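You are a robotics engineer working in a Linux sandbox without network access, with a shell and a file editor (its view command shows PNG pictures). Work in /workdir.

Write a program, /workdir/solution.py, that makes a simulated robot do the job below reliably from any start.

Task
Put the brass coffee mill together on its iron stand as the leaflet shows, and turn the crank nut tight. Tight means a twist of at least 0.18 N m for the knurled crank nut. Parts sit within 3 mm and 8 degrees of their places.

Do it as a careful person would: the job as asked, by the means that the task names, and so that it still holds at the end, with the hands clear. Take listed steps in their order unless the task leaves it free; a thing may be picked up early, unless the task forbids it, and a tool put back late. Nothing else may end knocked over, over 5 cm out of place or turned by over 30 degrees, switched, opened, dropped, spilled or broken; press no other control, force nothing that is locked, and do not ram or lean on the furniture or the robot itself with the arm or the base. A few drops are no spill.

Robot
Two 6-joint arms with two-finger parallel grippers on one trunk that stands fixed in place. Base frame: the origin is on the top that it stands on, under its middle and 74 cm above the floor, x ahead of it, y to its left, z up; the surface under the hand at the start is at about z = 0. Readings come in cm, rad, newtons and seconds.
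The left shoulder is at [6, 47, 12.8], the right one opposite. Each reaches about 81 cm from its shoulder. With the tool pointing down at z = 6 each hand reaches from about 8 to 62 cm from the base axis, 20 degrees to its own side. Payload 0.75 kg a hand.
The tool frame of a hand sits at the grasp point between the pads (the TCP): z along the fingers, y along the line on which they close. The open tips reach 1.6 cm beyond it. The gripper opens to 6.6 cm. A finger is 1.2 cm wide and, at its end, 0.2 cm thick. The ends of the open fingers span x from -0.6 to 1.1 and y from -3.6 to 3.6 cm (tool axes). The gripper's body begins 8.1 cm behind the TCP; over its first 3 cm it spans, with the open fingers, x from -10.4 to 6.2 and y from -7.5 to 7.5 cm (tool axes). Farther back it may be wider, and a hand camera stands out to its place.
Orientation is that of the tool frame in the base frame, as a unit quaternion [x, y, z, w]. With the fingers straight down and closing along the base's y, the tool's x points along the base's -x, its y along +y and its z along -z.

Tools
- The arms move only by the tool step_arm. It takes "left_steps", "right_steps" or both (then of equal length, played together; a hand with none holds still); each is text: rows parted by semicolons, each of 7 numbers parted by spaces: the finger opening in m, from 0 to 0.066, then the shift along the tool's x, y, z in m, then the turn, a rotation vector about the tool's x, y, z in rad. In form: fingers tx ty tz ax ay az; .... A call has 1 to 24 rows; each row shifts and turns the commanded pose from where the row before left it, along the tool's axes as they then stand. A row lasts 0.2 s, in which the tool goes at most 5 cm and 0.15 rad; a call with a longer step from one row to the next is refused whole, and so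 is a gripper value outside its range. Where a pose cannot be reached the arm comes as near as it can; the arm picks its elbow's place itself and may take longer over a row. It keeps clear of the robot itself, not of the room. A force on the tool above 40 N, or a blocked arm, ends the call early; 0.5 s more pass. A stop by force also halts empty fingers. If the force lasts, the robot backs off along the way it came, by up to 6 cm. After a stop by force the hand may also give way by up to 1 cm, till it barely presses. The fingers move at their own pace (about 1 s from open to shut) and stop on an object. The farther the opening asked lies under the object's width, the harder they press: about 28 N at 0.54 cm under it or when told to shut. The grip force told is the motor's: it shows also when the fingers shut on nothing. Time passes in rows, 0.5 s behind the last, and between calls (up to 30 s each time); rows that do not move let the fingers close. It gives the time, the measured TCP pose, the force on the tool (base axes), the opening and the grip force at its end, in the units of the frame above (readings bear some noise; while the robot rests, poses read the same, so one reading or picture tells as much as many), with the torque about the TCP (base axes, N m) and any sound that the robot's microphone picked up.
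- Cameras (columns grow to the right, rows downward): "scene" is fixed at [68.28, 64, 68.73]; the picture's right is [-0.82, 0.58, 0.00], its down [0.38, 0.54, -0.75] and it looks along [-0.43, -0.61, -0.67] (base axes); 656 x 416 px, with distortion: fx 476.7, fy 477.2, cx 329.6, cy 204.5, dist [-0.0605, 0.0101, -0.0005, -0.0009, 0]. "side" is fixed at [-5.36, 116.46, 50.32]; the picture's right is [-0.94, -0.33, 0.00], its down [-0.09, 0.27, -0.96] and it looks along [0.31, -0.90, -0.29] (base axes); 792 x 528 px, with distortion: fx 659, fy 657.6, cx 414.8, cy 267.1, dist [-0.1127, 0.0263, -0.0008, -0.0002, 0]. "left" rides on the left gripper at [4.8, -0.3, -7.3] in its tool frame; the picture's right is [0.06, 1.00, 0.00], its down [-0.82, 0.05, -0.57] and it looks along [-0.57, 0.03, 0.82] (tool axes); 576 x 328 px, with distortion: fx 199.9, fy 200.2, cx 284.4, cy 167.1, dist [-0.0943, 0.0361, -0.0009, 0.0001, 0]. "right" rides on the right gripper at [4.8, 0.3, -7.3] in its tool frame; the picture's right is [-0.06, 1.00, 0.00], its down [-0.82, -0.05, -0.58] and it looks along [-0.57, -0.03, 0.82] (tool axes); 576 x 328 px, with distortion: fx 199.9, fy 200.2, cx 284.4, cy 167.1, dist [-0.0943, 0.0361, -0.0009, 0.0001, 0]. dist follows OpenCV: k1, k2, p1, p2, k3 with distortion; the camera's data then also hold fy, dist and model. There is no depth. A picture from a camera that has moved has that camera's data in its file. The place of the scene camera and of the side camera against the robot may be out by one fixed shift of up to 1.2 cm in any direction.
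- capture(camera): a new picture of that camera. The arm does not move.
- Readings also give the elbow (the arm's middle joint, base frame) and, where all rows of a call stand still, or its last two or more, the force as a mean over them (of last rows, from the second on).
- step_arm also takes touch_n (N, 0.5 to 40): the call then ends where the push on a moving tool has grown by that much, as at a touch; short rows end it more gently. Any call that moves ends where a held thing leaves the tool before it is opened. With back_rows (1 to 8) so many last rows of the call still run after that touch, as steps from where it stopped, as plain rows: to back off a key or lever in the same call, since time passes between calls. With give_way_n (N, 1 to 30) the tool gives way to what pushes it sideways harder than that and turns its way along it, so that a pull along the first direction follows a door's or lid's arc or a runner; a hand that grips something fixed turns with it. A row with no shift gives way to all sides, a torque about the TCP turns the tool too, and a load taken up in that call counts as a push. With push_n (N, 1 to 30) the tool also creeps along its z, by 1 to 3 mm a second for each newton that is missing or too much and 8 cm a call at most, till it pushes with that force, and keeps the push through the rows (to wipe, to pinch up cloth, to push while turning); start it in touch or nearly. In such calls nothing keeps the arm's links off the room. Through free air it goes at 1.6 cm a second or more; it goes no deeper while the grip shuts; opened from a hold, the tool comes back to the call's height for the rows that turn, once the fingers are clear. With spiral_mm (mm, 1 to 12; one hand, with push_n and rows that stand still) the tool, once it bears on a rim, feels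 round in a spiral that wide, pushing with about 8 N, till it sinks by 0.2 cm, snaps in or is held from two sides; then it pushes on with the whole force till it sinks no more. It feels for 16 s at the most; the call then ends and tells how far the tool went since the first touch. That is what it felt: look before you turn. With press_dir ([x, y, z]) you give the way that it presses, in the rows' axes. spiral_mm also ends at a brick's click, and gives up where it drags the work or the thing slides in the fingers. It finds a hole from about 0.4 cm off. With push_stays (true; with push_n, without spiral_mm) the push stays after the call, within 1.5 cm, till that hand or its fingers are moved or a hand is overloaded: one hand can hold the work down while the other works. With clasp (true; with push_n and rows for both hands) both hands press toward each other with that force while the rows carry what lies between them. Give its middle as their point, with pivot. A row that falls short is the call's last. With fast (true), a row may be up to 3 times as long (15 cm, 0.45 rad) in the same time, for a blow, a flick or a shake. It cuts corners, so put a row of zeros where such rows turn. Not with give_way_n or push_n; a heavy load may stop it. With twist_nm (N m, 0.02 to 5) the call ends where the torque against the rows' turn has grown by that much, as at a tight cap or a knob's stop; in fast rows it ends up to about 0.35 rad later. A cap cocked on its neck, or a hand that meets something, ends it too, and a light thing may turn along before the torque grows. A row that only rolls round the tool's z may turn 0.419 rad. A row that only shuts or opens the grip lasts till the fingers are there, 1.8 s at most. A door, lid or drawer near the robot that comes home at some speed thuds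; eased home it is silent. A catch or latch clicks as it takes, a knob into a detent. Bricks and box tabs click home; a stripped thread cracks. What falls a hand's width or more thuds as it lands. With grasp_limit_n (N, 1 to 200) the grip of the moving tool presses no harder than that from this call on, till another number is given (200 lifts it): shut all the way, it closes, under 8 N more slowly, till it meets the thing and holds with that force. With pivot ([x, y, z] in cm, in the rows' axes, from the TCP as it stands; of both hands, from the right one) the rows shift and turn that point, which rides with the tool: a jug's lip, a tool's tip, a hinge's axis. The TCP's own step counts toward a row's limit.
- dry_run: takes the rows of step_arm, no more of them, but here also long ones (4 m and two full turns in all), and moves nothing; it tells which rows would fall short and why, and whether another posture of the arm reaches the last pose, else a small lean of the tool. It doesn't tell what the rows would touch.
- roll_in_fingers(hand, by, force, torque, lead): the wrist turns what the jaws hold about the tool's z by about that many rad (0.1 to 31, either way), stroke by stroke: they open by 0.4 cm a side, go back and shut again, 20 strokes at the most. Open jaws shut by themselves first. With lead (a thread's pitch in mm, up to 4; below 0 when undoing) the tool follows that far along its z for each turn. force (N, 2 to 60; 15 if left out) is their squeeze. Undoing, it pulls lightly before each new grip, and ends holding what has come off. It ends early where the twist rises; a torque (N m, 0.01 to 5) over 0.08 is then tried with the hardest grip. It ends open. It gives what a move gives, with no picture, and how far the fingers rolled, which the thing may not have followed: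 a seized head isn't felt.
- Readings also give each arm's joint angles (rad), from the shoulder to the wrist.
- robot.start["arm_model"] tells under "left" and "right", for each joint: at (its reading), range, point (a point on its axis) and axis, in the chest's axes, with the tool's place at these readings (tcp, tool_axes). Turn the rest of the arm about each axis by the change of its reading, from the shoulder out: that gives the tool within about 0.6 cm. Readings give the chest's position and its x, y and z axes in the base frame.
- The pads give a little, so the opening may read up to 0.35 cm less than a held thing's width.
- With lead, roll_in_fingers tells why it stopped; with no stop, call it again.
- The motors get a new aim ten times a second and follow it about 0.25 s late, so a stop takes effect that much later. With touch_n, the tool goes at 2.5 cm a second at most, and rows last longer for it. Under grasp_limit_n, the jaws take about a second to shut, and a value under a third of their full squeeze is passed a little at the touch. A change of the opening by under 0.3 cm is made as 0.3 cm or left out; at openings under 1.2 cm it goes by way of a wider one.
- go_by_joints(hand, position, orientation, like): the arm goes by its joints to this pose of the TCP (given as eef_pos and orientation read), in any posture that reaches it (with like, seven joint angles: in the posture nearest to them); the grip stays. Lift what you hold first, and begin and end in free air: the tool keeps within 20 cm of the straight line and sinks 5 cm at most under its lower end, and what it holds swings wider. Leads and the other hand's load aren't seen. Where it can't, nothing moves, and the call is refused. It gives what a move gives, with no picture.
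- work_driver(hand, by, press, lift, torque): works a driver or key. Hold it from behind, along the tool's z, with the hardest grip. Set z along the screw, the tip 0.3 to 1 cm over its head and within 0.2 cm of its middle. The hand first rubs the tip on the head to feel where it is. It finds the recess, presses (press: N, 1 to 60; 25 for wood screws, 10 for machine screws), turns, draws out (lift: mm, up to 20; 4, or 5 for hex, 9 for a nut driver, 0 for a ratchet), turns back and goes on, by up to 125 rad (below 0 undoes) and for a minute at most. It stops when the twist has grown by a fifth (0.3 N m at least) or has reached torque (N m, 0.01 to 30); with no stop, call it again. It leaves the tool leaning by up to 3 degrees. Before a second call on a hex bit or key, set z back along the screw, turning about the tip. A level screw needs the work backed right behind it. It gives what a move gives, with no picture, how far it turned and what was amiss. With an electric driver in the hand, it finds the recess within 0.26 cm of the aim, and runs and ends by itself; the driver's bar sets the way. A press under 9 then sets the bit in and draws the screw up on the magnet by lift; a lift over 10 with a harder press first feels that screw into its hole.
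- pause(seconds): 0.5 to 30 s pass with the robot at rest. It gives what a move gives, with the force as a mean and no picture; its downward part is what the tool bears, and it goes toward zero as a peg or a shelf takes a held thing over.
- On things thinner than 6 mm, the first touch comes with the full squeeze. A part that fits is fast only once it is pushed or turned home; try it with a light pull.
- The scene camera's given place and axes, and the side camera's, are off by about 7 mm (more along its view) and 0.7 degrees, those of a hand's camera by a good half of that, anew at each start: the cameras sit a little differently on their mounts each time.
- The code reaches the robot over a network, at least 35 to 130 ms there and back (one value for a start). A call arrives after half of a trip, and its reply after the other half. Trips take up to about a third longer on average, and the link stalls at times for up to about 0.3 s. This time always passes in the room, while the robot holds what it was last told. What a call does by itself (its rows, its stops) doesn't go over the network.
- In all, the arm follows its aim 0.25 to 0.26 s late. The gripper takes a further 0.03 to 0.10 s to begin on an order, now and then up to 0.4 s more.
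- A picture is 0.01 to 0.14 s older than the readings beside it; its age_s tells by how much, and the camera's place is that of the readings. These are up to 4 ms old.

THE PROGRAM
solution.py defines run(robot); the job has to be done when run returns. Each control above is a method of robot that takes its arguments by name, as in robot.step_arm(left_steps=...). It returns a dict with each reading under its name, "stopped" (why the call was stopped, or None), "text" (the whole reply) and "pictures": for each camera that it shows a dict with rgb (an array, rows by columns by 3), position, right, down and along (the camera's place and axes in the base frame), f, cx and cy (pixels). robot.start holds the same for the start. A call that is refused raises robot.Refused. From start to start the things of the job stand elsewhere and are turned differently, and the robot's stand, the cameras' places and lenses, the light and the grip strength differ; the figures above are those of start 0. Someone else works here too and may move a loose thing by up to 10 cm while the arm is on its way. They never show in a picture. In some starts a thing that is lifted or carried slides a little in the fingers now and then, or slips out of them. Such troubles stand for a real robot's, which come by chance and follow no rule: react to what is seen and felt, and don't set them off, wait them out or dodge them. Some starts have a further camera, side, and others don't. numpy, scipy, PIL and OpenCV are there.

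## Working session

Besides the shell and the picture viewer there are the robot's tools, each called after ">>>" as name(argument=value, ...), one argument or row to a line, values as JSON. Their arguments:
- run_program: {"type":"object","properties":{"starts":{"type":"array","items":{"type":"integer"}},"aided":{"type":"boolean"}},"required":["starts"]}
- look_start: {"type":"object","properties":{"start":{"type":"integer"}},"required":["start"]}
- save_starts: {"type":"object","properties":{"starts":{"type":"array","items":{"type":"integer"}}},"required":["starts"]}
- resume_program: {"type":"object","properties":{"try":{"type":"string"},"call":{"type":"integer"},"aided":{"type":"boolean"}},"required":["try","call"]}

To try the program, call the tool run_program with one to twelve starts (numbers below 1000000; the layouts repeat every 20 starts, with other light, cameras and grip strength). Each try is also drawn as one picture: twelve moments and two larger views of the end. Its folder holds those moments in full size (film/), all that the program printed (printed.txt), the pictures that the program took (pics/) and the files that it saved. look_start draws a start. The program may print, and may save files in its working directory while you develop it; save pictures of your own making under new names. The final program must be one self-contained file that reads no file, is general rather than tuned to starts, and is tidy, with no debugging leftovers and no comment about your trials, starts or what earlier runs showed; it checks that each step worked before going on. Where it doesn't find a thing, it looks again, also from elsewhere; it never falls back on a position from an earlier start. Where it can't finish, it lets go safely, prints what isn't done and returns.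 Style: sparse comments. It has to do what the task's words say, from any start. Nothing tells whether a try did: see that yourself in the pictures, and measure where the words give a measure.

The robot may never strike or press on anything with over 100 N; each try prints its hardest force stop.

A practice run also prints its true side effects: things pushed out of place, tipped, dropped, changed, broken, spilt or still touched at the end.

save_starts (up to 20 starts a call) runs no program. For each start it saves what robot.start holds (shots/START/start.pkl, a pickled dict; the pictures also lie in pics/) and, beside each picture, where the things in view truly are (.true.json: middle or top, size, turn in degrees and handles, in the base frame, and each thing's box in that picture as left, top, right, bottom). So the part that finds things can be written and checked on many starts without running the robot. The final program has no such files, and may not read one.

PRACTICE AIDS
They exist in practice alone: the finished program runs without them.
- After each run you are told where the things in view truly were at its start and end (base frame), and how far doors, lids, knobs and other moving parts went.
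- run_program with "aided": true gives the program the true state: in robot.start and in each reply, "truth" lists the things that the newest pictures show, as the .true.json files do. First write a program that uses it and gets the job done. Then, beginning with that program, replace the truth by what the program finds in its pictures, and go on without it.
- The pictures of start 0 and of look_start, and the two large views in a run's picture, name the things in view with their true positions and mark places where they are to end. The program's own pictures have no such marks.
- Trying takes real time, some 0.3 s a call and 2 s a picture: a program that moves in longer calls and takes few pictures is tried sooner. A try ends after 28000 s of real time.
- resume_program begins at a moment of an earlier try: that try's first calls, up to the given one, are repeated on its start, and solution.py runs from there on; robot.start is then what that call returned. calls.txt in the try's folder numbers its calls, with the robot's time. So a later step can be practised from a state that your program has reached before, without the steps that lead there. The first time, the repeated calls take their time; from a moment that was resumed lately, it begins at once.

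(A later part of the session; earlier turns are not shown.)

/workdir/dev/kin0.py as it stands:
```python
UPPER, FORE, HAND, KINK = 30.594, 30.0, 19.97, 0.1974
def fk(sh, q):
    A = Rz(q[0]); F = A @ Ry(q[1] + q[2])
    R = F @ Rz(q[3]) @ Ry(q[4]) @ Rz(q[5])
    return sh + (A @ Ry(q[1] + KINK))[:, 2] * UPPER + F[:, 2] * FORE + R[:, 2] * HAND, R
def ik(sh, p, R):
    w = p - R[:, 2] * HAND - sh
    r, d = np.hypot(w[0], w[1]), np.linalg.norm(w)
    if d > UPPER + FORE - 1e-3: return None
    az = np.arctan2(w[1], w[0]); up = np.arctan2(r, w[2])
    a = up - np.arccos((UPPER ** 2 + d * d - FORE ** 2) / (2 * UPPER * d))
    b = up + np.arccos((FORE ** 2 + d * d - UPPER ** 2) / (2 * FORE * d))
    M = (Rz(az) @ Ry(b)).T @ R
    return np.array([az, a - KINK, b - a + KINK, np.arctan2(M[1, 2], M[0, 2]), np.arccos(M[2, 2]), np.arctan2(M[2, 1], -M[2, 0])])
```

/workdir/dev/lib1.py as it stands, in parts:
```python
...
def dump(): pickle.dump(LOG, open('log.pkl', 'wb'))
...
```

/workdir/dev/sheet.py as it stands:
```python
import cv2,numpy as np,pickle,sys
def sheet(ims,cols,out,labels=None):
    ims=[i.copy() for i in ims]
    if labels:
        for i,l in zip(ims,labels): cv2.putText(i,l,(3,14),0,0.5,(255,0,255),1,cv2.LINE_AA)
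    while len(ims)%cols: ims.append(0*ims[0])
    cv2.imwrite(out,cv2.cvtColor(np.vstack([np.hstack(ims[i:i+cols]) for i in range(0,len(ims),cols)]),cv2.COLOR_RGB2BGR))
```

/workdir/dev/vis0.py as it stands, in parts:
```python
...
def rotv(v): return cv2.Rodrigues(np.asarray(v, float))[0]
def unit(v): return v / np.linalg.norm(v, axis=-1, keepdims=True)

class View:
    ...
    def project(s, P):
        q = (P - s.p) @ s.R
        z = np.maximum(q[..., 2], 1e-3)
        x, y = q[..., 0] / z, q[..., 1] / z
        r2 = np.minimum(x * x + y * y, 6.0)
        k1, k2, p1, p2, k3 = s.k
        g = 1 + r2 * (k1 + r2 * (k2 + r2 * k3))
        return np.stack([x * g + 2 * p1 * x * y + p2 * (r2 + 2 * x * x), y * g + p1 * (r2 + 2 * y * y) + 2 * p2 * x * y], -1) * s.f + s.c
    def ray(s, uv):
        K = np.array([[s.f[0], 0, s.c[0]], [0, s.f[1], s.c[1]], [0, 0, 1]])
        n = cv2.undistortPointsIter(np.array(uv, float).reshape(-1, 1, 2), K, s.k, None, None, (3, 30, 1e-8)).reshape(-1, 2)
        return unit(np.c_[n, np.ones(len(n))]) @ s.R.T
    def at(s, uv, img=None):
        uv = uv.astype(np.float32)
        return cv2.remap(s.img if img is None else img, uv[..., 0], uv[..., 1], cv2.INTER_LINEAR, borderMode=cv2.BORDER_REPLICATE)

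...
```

View /workdir/pics/a.png

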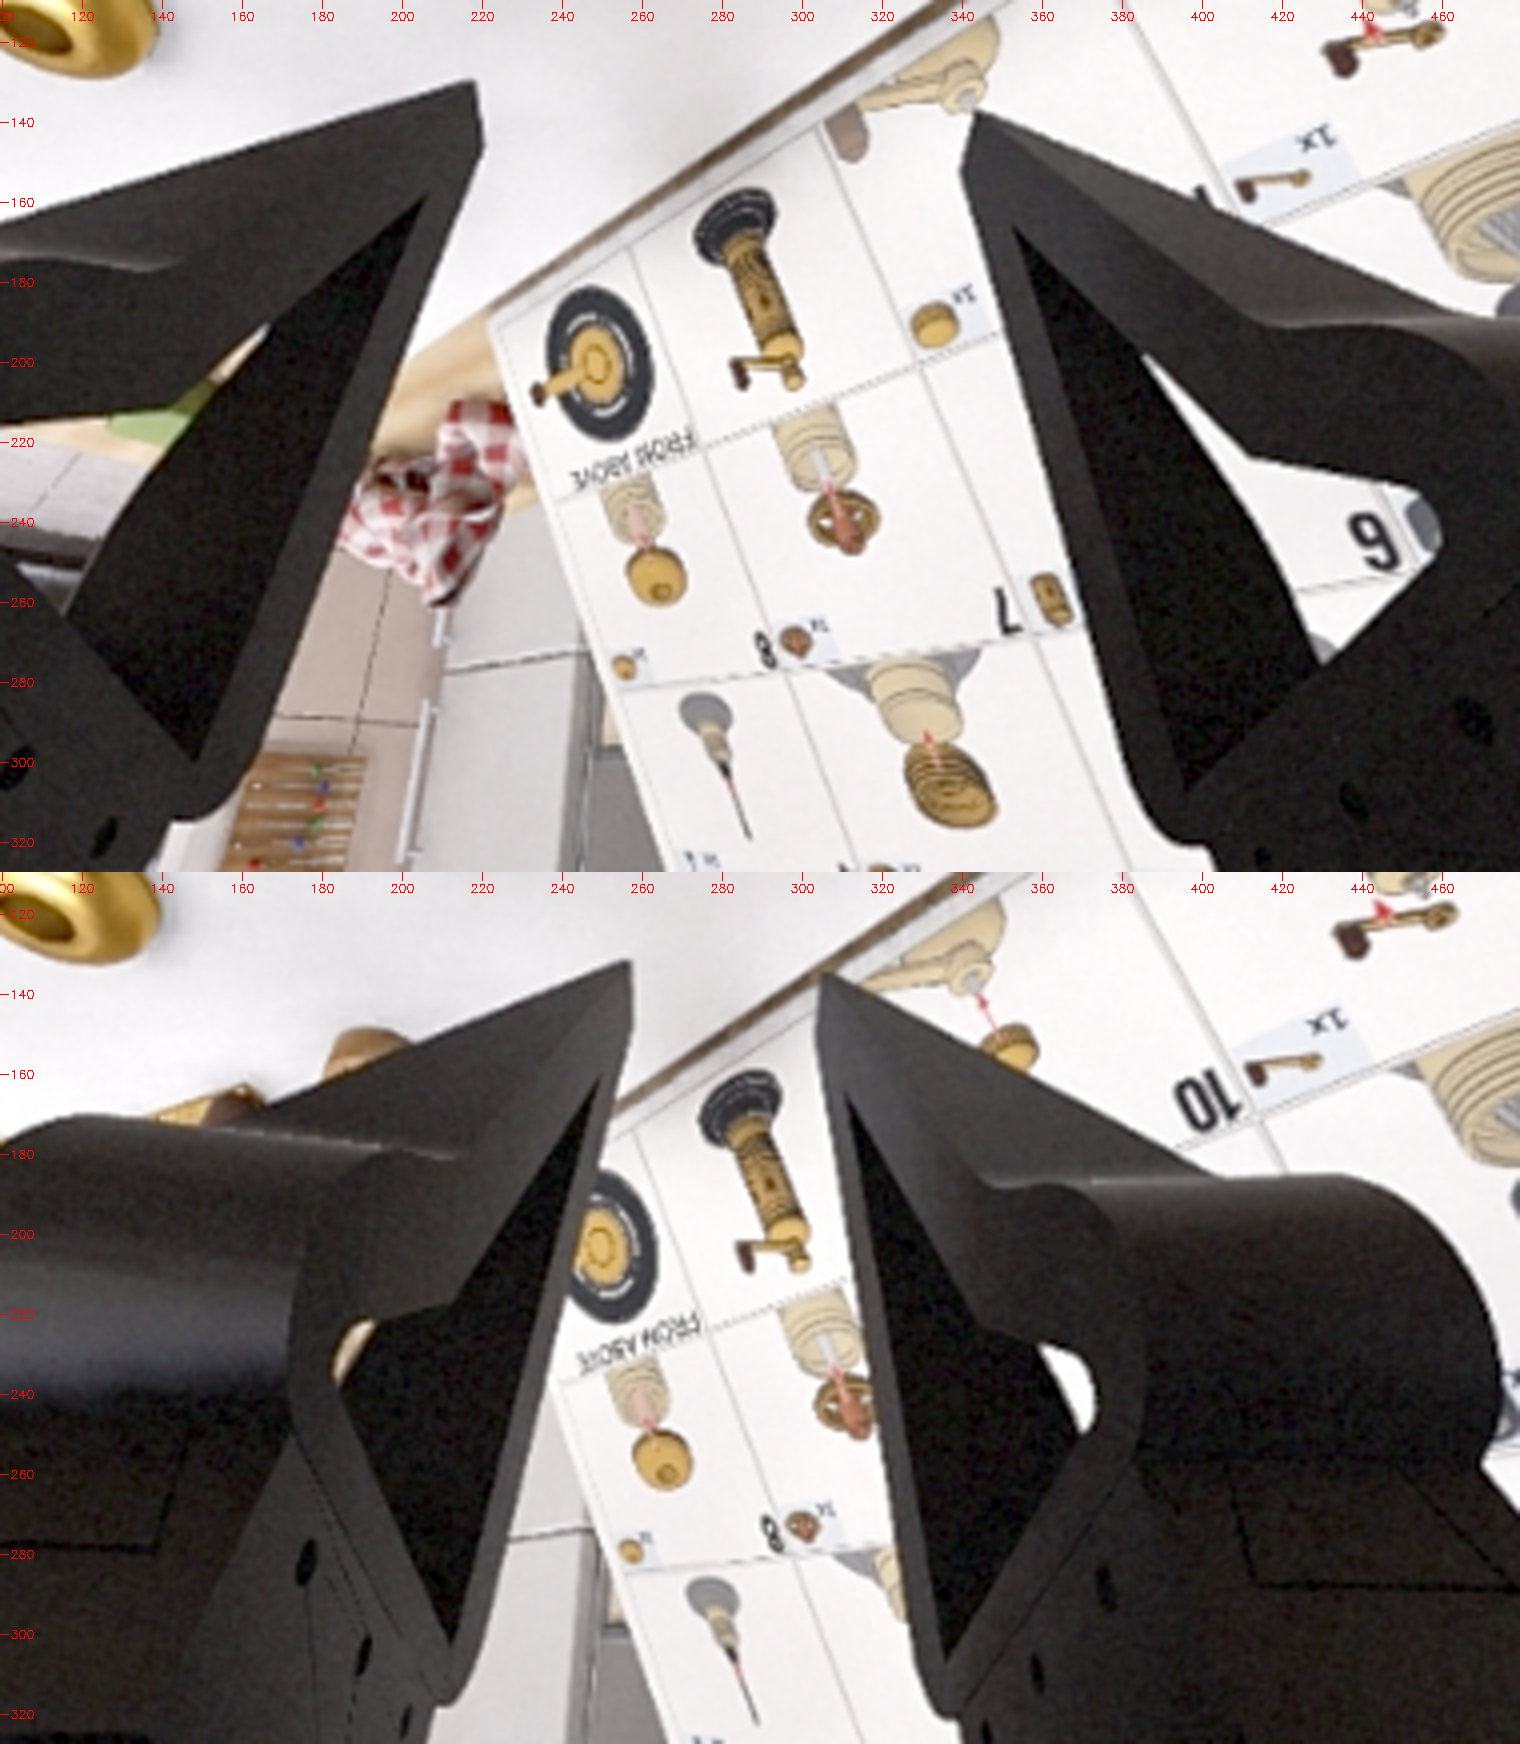

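```bash
cd /workdir; cat > dev/t4.py <<'EOF'
import sys; sys.path.insert(0,'dev')
exec(open('dev/lib1.py').read())
from vis0 import *
from sheet import *
from scipy.optimize import least_squares
np.set_printoptions(suppress=True,linewidth=200,precision=3)
L=pickle.load(open('runs/006_start12/log.pkl','rb'))[:7]
def toolview(pic,p,R):
    v=View(pic); v.p=R.T@(v.p-p); v.R=R.T@v.R; return v
V=[(toolview(l['pic'],l['p'],l['R']),l['w'],0) for l in L[:5]]
print(V[0][0].p,V[0][0].R.T)
A=dict(A=[(217.8,129.7),(343.2,137.2),(256.6,131.5),(305.0,134.3)],B=[(220.0,145.5),(339.6,152.8),(257.5,147.5),(303.7,150.3)],E=[(143,314),(401,320.5),(208,317.5),(339,320)])
for k,uv in A.items():
    def r(x):
        return np.concatenate([V[i][0].project(np.array([x[0],x[3]+sg*(V[i][1]/2+x[1]),x[2]]))-u for (i,sg),u in zip(((0,-1),(0,1),(3,-1),(3,1)),uv)])
    s=least_squares(r,np.zeros(4)); print(k,s.x,s.fun)
ms={'left':[],'right':[]}
n=1
for s in range(20):
    d=pickle.load(open(f'shots/{s}/start.pkl','rb'))
    for side in ms:
        v=toolview(d['pictures'][side],np.array(d[side+'_eef_pos']),Rot.from_quat(d[side+'_orientation']).as_matrix())
        ms[side].append(np.r_[v.p,Rot.from_matrix(v.R).as_rotvec()]); V.append((v,d[side+'_width'],n)); n+=1
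for side in ms: print(side,np.mean(ms[side],0),np.std(ms[side],0))
# rough corners in start pictures: tip = topmost dark pixel chain; fit by search
X=np.array([[3.0,2.6,-3.2],[0.5,0.05,1.6],[-0.5,0,1.6],[-1.2,0.25,-5.0]])
def pts(X,w):
    P=[];T=[];S=[]
    for sg in(-1,1):
        Y=X*[1,sg,1]+[0,sg*w/2,0]
        for k,m in enumerate((30,6,40)):
            f=np.linspace(.12,.88,m)[:,None] if k==1 else np.linspace(0.04,.96,m)[:,None]
            P.append(Y[k]+f*(Y[k+1]-Y[k])); T.append(np.tile(unit(Y[k+1]-Y[k]),(m,1))); S.append(np.full(m,sg))
    return np.vstack(P),np.vstack(T),np.concatenate(S)
def back(v,uv,sg,w,dy):
    d=v.ray(uv)[0]; return v.p+d*(sg*(w/2+dy)-v.p[1])/d[1]
pickle.dump(V,open('dev/fv.pkl','wb'))
EOF
python3 dev/t4.py
```

```text
[ 4.593 -0.301 -7.346] [[ 0.058  0.998  0.002]
 [-0.817  0.049 -0.574]
 [-0.573  0.032  0.819]]
A [ 0.057  0.033  2.289 -0.223] [ 0.18  -0.307  0.183 -1.106 -0.205  0.81  -0.144  0.59 ]
B [-0.905  0.036  2.281 -0.203] [ 0.426  0.023  0.452 -1.142 -0.462  0.77  -0.396  0.336]
E [-2.849  0.862 -5.167 -0.181] [ 0.166 -0.164  0.163 -0.363 -0.155 -0.174 -0.158  0.728]
left [ 4.74  -0.29  -7.381 -0.49  -0.462  1.459] [0.062 0.069 0.02  0.001 0.001 0.001]
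right [ 4.783  0.304 -7.369 -0.47  -0.498  1.574] [0.052 0.056 0.022 0.001 0.001 0.001]
```

```bash
cd /workdir; cat > dev/t5.py <<'EOF'
import sys; sys.path.insert(0,'dev')
exec(open('dev/lib1.py').read()); exec(open('dev/kin0.py').read())
from vis0 import *
np.set_printoptions(suppress=True,linewidth=200,precision=3)
for f,sl in (('006_start12',slice(0,10)),('005_start7',slice(0,50,3))):
  for l in pickle.load(open(f'runs/{f}/log.pkl','rb'))[sl]:
    v=View(l['pic']); sh=np.array([6,47 if l['side']=='left' else -47,12.8])
    q=np.array(l['q'])[[0,1,3,4,5,6]]*([-1,1,1,-1,1,-1] if l['side']=='left' else 1)
    p,R=fk(sh,q)
    print(l['side'],l['p'],v.p,l['R'].T@(v.p-l['p']),Rot.from_matrix(l['R'].T@v.R).as_rotvec(),'| fk-read',p-l['p'],R.T@(v.p-p),l['pic']['age_s'])
EOF
python3 dev/t5.py
```

```text
left [32.32  3.03 14.51] [27.61  8.05 19.78] [ 4.593 -0.301 -7.346] [-0.488 -0.462  1.461] | fk-read [-0.003 -0.046 -0.005] [ 4.633 -0.273 -7.355] 0.019
left [32.32  3.05 14.34] [27.57  8.12 19.56] [ 4.667 -0.286 -7.325] [-0.486 -0.463  1.46 ] | fk-read [ 0.009 -0.026 -0.03 ] [ 4.698 -0.288 -7.35 ] 0.037
left [32.1   3.08 14.17] [27.44  8.14 19.5 ] [ 4.651 -0.301 -7.349] [-0.491 -0.462  1.46 ] | fk-read [ 0.029 -0.003 -0.08 ] [ 4.654 -0.309 -7.425] 0.023
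left [32.22  3.01 14.18] [27.52  8.11 19.45] [ 4.676 -0.278 -7.344] [-0.489 -0.464  1.461] | fk-read [ 0.043 -0.01  -0.037] [ 4.698 -0.313 -7.389] 0.018
left [32.22  3.05 14.15] [27.52  8.13 19.44] [ 4.66  -0.279 -7.354] [-0.488 -0.464  1.46 ] | fk-read [ 0.056 -0.001 -0.017] [ 4.696 -0.322 -7.378] 0.037
left [32.18  3.03 14.14] [27.51  8.11 19.44] [ 4.633 -0.268 -7.36 ] [-0.487 -0.463  1.46 ] | fk-read [ 0.026  0.04  -0.083] [ 4.624 -0.311 -7.413] 0.022
left [32.1   3.11 14.08] [27.43  8.15 19.41] [ 4.64  -0.309 -7.348] [-0.488 -0.463  1.461] | fk-read [ 0.059 -0.017  0.013] [ 4.702 -0.346 -7.347] 0.017
left [21.96 13.95 29.29] [21.76 22.56 29.74] [ 4.673 -0.232 -7.245] [-0.49  -0.467  1.459] | fk-read [ 0.002 -0.05   0.007] [ 4.703 -0.253 -7.283] 0.023
left [21.97 13.95 29.3 ] [21.77 22.56 29.74] [ 4.636 -0.244 -7.268] [-0.489 -0.462  1.458] | fk-read [ 0.044 -0.013 -0.049] [ 4.625 -0.279 -7.293] 0.033
left [21.97 13.97 29.27] [21.77 22.58 29.71] [ 4.636 -0.223 -7.268] [-0.487 -0.463  1.46 ] | fk-read [ 0.044 -0.033 -0.019] [ 4.661 -0.284 -7.291] 0.02
left [28.7  26.8  18.49] [24.92 29.74 25.8 ] [ 4.688 -0.276 -7.37 ] [-0.487 -0.461  1.46 ] | fk-read [ 0.018 -0.049 -0.035] [ 4.756 -0.262 -7.391] 0.054
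left [32.33 23.75  8.73] [26.69 28.41 13.43] [ 4.668 -0.235 -7.333] [-0.49  -0.463  1.46 ] | fk-read [ 0.012  0.001 -0.002] [ 4.691 -0.245 -7.328] 0.023
left [27.78 16.84  7.28] [24.88 20.42 14.64] [ 4.614 -0.257 -7.352] [-0.488 -0.463  1.459] | fk-read [ 0.044 -0.035  0.044] [ 4.665 -0.282 -7.309] 0.044
left [26.85 17.98  5.56] [21.79 24.72  7.45] [ 4.64  -0.214 -7.282] [-0.493 -0.461  1.457] | fk-read [ 0.022 -0.018  0.019] [ 4.673 -0.223 -7.288] 0.037
left [43.37 20.53  7.94] [41.96 21.27 16.59] [ 4.66  -0.257 -7.455] [-0.487 -0.46   1.461] | fk-read [ 0.038 -0.019 -0.048] [ 4.734 -0.265 -7.473] 0.038
left [36.91 17.47 20.34] [33.33 20.54 27.71] [ 4.705 -0.246 -7.373] [-0.489 -0.462  1.46 ] | fk-read [ 0.058 -0.018 -0.025] [ 4.76  -0.278 -7.397] 0.05
left [40.36 14.05 10.45] [34.95 18.89 15.26] [ 4.675 -0.288 -7.341] [-0.49  -0.463  1.459] | fk-read [ 0.047 -0.042  0.086] [ 4.757 -0.292 -7.295] 0.033
left [37.32  2.8   6.45] [34.46  6.36 13.85] [ 4.631 -0.262 -7.355] [-0.489 -0.462  1.459] | fk-read [ 0.007 -0.005 -0.009] [ 4.65  -0.259 -7.357] 0.024
left [36.53  4.18  4.5 ] [31.34 11.07  4.67] [ 4.658 -0.253 -7.258] [-0.491 -0.461  1.458] | fk-read [ 0.103 -0.038  0.05 ] [ 4.742 -0.298 -7.311] 0.043
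right [ 43.52 -21.45  19.29] [ 42.01 -22.17  27.94] [ 4.742  0.353 -7.417] [-0.466 -0.496  1.575] | fk-read [ 0.007 -0.008 -0.024] [ 4.769  0.355 -7.428] 0.03
right [ 20.77 -20.06  16.02] [ 18.18 -24.13  23.31] [ 4.774  0.32  -7.316] [-0.467 -0.495  1.576] | fk-read [-0.01   0.033 -0.037] [ 4.81   0.299 -7.345] 0.042
right [ 23.02 -15.79   6.29] [ 19.24 -22.06  11.  ] [ 4.688  0.29  -7.33 ] [-0.471 -0.497  1.575] | fk-read [0.03  0.049 0.04 ] [ 4.747  0.311 -7.322] 0.034
right [32.8  -9.45  8.53] [ 29.84 -13.04  15.89] [ 4.661  0.328 -7.348] [-0.469 -0.496  1.577] | fk-read [ 0.036  0.056 -0.043] [ 4.733  0.33  -7.387] 0.026
right [ 31.82 -10.94   6.33] [ 26.62 -17.63   8.22] [ 4.671  0.316 -7.311] [-0.467 -0.496  1.576] | fk-read [ 0.02  -0.004 -0.049] [ 4.658  0.329 -7.341] 0.028
right [ 43.55 -11.79   8.59] [ 42.11 -12.72  17.27] [ 4.761  0.352 -7.449] [-0.47  -0.497  1.574] | fk-read [ 0.009 -0.011 -0.052] [ 4.782  0.369 -7.495] 0.05
right [ 30.78 -31.69  15.46] [ 29.32 -36.29  22.78] [ 4.719  0.292 -7.384] [-0.469 -0.494  1.575] | fk-read [-0.004  0.025 -0.013] [ 4.759  0.312 -7.385] 0.048
right [ 32.1  -26.69   5.54] [ 30.03 -33.71  10.2 ] [ 4.665  0.323 -7.309] [-0.471 -0.499  1.577] | fk-read [ 0.053  0.008 -0.016] [ 4.678  0.366 -7.332] 0.031
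```

```bash
cd /workdir; cat > dev/t6.py <<'EOF'
import sys; sys.path.insert(0,'dev')
exec(open('dev/lib1.py').read())
from vis0 import *
from sheet import *
from scipy.optimize import least_squares
np.set_printoptions(suppress=True,linewidth=200,precision=3)
V=pickle.load(open('dev/fv.pkl','rb'))
def back(v,uv,y):
    d=v.ray(uv)[0]; return v.p+d*(y-v.p[1])/d[1]
v=V[0][0]; off=np.array([-0.42,-0.21,0.69])
def tri(uvs):
    def r(x): return np.concatenate([V[i][0].project(np.array([x[0],sg*(V[i][1]/2+x[1]),x[2]])+off)-u for (i,sg),u in uvs])
    s=least_squares(r,np.zeros(3)); return s.x
D=tri([((3,-1),(163,173.5)),((3,1),(405,185.5)),((0,1),(465,189))]); print(D)
X=np.array([D,[0.48,0.03,1.6],[-0.48,0.03,1.6],[-2.2,0.5,-4.6]])
X[3]=tri([((0,-1),(170,280)),((0,1),(378,282)),((3,-1),(223.5,290)),((3,1),(325,293))]); print(X)
def pts(X,w):
    P=[];T=[];S=[]
    for sg in(-1,1):
        Y=X*[1,sg,1]+[0,sg*w/2,0]
        for k,m in enumerate((24,6,24)):
            f=np.linspace(.18,.82,m)[:,None] if k==1 else np.linspace(0.04,.96,m)[:,None]
            P.append(Y[k]+f*(Y[k+1]-Y[k])); T.append(np.tile(unit(Y[k+1]-Y[k]),(m,1))); S.append(np.full(m,sg))
    return np.vstack(P),np.vstack(T),np.concatenate(S)
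def geo(v,w,X,m):
    P,T,S=pts(X,w); R=rotv(m[3:]); P=P@R.T+m[:3]
    uv=v.project(P); tan=unit(v.project(P+.01*T)-uv); n=tan[:,::-1]*[1,-1]*S[:,None]
    return uv,n
M=np.zeros((41,6)); M[0,:3]=off
rng=np.random.default_rng(0)
for v,w,k in V[5:]:
    g=np.sqrt(v.img.max(2))
    best=(-1e9,None); m=np.zeros(6)
    P,T,S=pts(X,w); uv,n=geo(v,w,X,m)
    c=np.zeros(3)
    for sp,dd in ((.45,4),(.2,2.5),(.08,1.5),(.03,1)):
        H=c+rng.normal(size=(1500,3))*sp
        U=v.project(P[None]+H[:,None])
        sc=np.clip(v.at(U+n*dd,g)-v.at(U-n*dd,g),-3,4).mean(1)
        c=H[sc.argmax()]
    M[k,:3]=c
print(M[1:,:3].mean(0),M[1:,:3].std(0))
for it in range(4):
    obs=[]
    for v,w,k in V:
        uv,n=geo(v,w,X,M[k]); s=np.arange(-3,3.01,.25)
        I=v.at(uv[:,None]+n[:,None]*s[None,:,None]).mean(2)
        g=np.maximum(I[:,4:]-I[:,:-4],0); i=g.argmax(1); gm=g.max(1)
        ww=np.maximum(g-0.6*gm[:,None],0); pos=(ww*s[2:-2]).sum(1)/(ww.sum(1)+1e-9)
        obs.append((uv+n*pos[:,None],n,(gm>12)*1.0))
    def res(x):
        X=x[:12].reshape(4,3); M=x[12:].reshape(-1,6)
        o=[((geo(v,w,X,M[k])[0]-u)*n).sum(1)*ok/0.3 for (v,w,k),(u,n,ok) in zip(V,obs)]
        return np.concatenate(o+[(M/[.4,.4,.4,.006,.006,.006]).ravel(),(x[:12]-X0.ravel())/0.5])
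    X0=X.copy()
    from scipy.sparse import lil_matrix
    x=np.r_[X.ravel(),M.ravel()]; n0=len(obs[0][0]); S=lil_matrix((len(res(x)),len(x)))
    for i,(v,w,k) in enumerate(V): S[i*n0:(i+1)*n0,:12]=1; S[i*n0:(i+1)*n0,12+6*k:18+6*k]=1
    for j in range(246): S[len(V)*n0+j,12+j]=1
    for j in range(12): S[len(V)*n0+246+j,j]=1
    s=least_squares(res,x,jac_sparsity=S,loss='soft_l1',x_scale='jac',max_nfev=15)
    X=s.x[:12].reshape(4,3); M=s.x[12:].reshape(-1,6)
    print(X,np.median(np.abs(s.fun[:len(V)*n0]))*.3,M.mean(0),M.std(0))
print(M[:,:3].round(2).T)
EOF
time python3 dev/t6.py
```

```text
[ 1.666  2.134 -3.813]
[[ 1.666  2.134 -3.813]
 [ 0.48   0.03   1.6  ]
 [-0.48   0.03   1.6  ]
 [-2.82   0.662 -4.693]]
[-0.412 -0.167  0.056] [0.994 0.816 0.62 ]
[[ 1.663  2.131 -3.821]
 [ 0.486  0.031  1.634]
 [-0.49   0.019  1.516]
 [-2.806  0.644 -5.071]] 0.0 [-0.412 -0.179  0.068 -0.001  0.    -0.001] [0.985 0.8   0.647 0.007 0.007 0.003]
[[ 1.672  2.098 -3.855]
 [ 0.493  0.021  1.68 ]
 [-0.527 -0.004  1.404]
 [-2.788  0.595 -5.787]] 0.0 [-0.402 -0.183  0.022 -0.004 -0.001 -0.002] [0.982 0.782 0.645 0.015 0.015 0.007]
[[ 1.677  2.092 -3.887]
 [ 0.479  0.04   1.715]
 [-0.525 -0.027  1.338]
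 [-2.822  0.592 -6.218]] 0.0 [-0.393 -0.18   0.004 -0.005 -0.002 -0.003] [0.986 0.769 0.651 0.017 0.019 0.009]
[[ 1.729  2.068 -4.053]
 [ 0.477  0.001  1.72 ]
 [-0.527 -0.044  1.178]
 [-2.931  0.598 -6.804]] 0.0 [-0.357 -0.169 -0.041 -0.008  0.    -0.003] [0.973 0.754 0.635 0.018 0.019 0.013]
[[-0.68 -1.05  1.24 -0.93 -0.97  1.42  0.99  0.9  -1.46 -1.42 -1.63  1.15 -1.32 -1.08 -0.51  0.87 -1.05 -1.08  0.88 -0.74 -0.72 -0.17 -1.88 -1.76  0.38  0.62 -1.99 -1.17 -0.36  0.77  0.54  0.42
  -0.65 -0.1  -1.2  -0.41 -1.03 -0.58  0.55 -0.54  1.17]
 [-0.19  0.22 -0.93  0.04  0.09 -0.58 -1.32 -1.04  0.31  0.24 -0.08 -0.76 -0.05 -0.12 -0.39  0.97  0.29  0.14 -1.06 -0.22  1.09 -1.71  0.32 -0.18  1.18  1.18  0.24 -0.98 -1.53  0.66  0.8  -0.26
  -0.03 -1.84  0.6  -0.07 -0.34  0.18 -0.72  0.01 -1.12]
 [ 1.92 -0.35  0.17 -0.21  0.04  0.37  0.03  0.1  -0.08  0.02 -0.31 -0.65 -0.51 -0.02 -0.09 -0.11 -0.    0.32 -0.19 -0.93 -0.46 -0.14 -0.13  0.31  0.42  0.13  0.01 -0.01 -0.57  0.89  0.81  0.09
  -0.84 -0.06  0.52 -1.47 -0.56 -1.37  0.49 -0.78  1.5 ]]
real	0m12.354s
user	0m11.842s
sys	0m0.367s
```

```bash
cd /workdir; sed -i 's/n=tan\[:,::-1\]\*\[1,-1\]\*S\[:,None\]/n=-tan[:,::-1]*[1,-1]*S[:,None]/' dev/t6.py; time python3 dev/t6.py
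```

```text
[ 1.666  2.134 -3.813]
[[ 1.666  2.134 -3.813]
 [ 0.48   0.03   1.6  ]
 [-0.48   0.03   1.6  ]
 [-2.82   0.662 -4.693]]
[0.395 0.101 0.002] [0.327 0.276 0.395]
[[ 1.617  2.376 -3.826]
 [ 0.495  0.054  1.655]
 [-0.485  0.009  1.535]
 [-2.808  0.656 -4.842]] 0.09647221476228997 [0.359 0.092 0.021 0.002 0.001 0.   ] [0.356 0.276 0.42  0.005 0.004 0.004]
[[ 1.86   2.536 -3.714]
 [ 0.843  0.035  1.622]
 [-0.127 -0.012  1.497]
 [-2.556  0.681 -4.93 ]] 0.09940387314115996 [ 0.035  0.092  0.003  0.003 -0.     0.   ] [0.355 0.275 0.42  0.005 0.004 0.005]
[[ 1.877  2.543 -3.743]
 [ 0.847  0.039  1.634]
 [-0.12  -0.011  1.503]
 [-2.582  0.692 -5.017]] 0.09612373757276056 [ 0.026  0.092  0.001  0.003 -0.     0.   ] [0.355 0.275 0.42  0.005 0.004 0.005]
[[ 1.884  2.577 -3.764]
 [ 0.858  0.037  1.631]
 [-0.108 -0.013  1.5  ]
 [-2.604  0.701 -5.074]] 0.10072946184903497 [ 0.018  0.091 -0.003  0.003 -0.     0.   ] [0.356 0.274 0.422 0.006 0.004 0.005]
[[-0.78  0.01 -0.09  0.26  0.19  0.19 -0.01 -0.08 -0.2   0.12 -0.12 -0.21  0.12  0.31 -0.38 -0.47  0.69  0.3  -0.17  0.29  0.79 -0.16 -0.22 -0.08 -0.55 -0.69  0.6   0.22  0.01 -0.2  -0.09 -0.06
   0.45 -0.28  0.02  0.63  0.13  0.14 -0.43  0.58 -0.04]
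 [-0.18  0.22  0.26  0.1   0.05  0.36  0.49  0.33 -0.29 -0.04  0.    0.44  0.01 -0.03  0.6   0.01  0.08  0.25  0.21 -0.07  0.53  0.26  0.27 -0.12 -0.05 -0.28 -0.39 -0.6   0.63 -0.42  0.19  0.32
  -0.11  0.06  0.45  0.04 -0.05  0.15  0.03  0.14 -0.1 ]
 [ 0.79  0.44 -0.22  0.41  0.61 -0.23  0.08  0.18 -0.24  0.12  0.23 -0.49 -0.27  0.15 -0.88 -0.1  -0.8   0.24 -0.38 -0.06 -0.54  0.08  0.11 -0.    0.46  0.7  -0.87  0.12  0.47  0.39  0.04 -0.43
  -0.15 -0.22 -0.52 -0.5   0.35  0.07  0.01 -0.1   0.83]]
real	0m13.936s
user	0m13.591s
sys	0m0.282s
```

```bash
cd /workdir; cat > dev/t7.py <<'EOF'
import sys; sys.path.insert(0,'dev')
exec(open('dev/lib1.py').read())
from vis0 import *
from sheet import *
L=pickle.load(open('runs/006_start12/log.pkl','rb'))[7:]
ims=[]
for l,plane in ((L[2],0),(L[0],1)):
    v=View(l['pic']); p,R=l['other']
    a,b=np.meshgrid(np.arange(-16,16,.04),np.arange(-28,6,.04))
    P=np.stack([a,0*a,b] if plane==0 else [0*a,a,b],-1)@R.T+p
    im=v.at(v.project(P)); im=(255*(im/255)**.5).astype(np.uint8)
    for k in range(-16,16,2): cv2.line(im,((k+16)*25,0),((k+16)*25,850),(255,0,0) if k==0 else (255,200,0),1); cv2.putText(im,str(k),((k+16)*25,12),0,.4,(255,0,0))
    for k in range(-28,6,2): cv2.line(im,(0,(k+28)*25),(800,(k+28)*25),(255,0,0) if k==0 else (255,200,0),1); cv2.putText(im,str(k),(0,(k+28)*25),0,.4,(255,0,0))
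    ims.append(im)
sheet(ims,2,'pics/a.png')
EOF
python3 dev/t7.py
```

```text
(no output)
```

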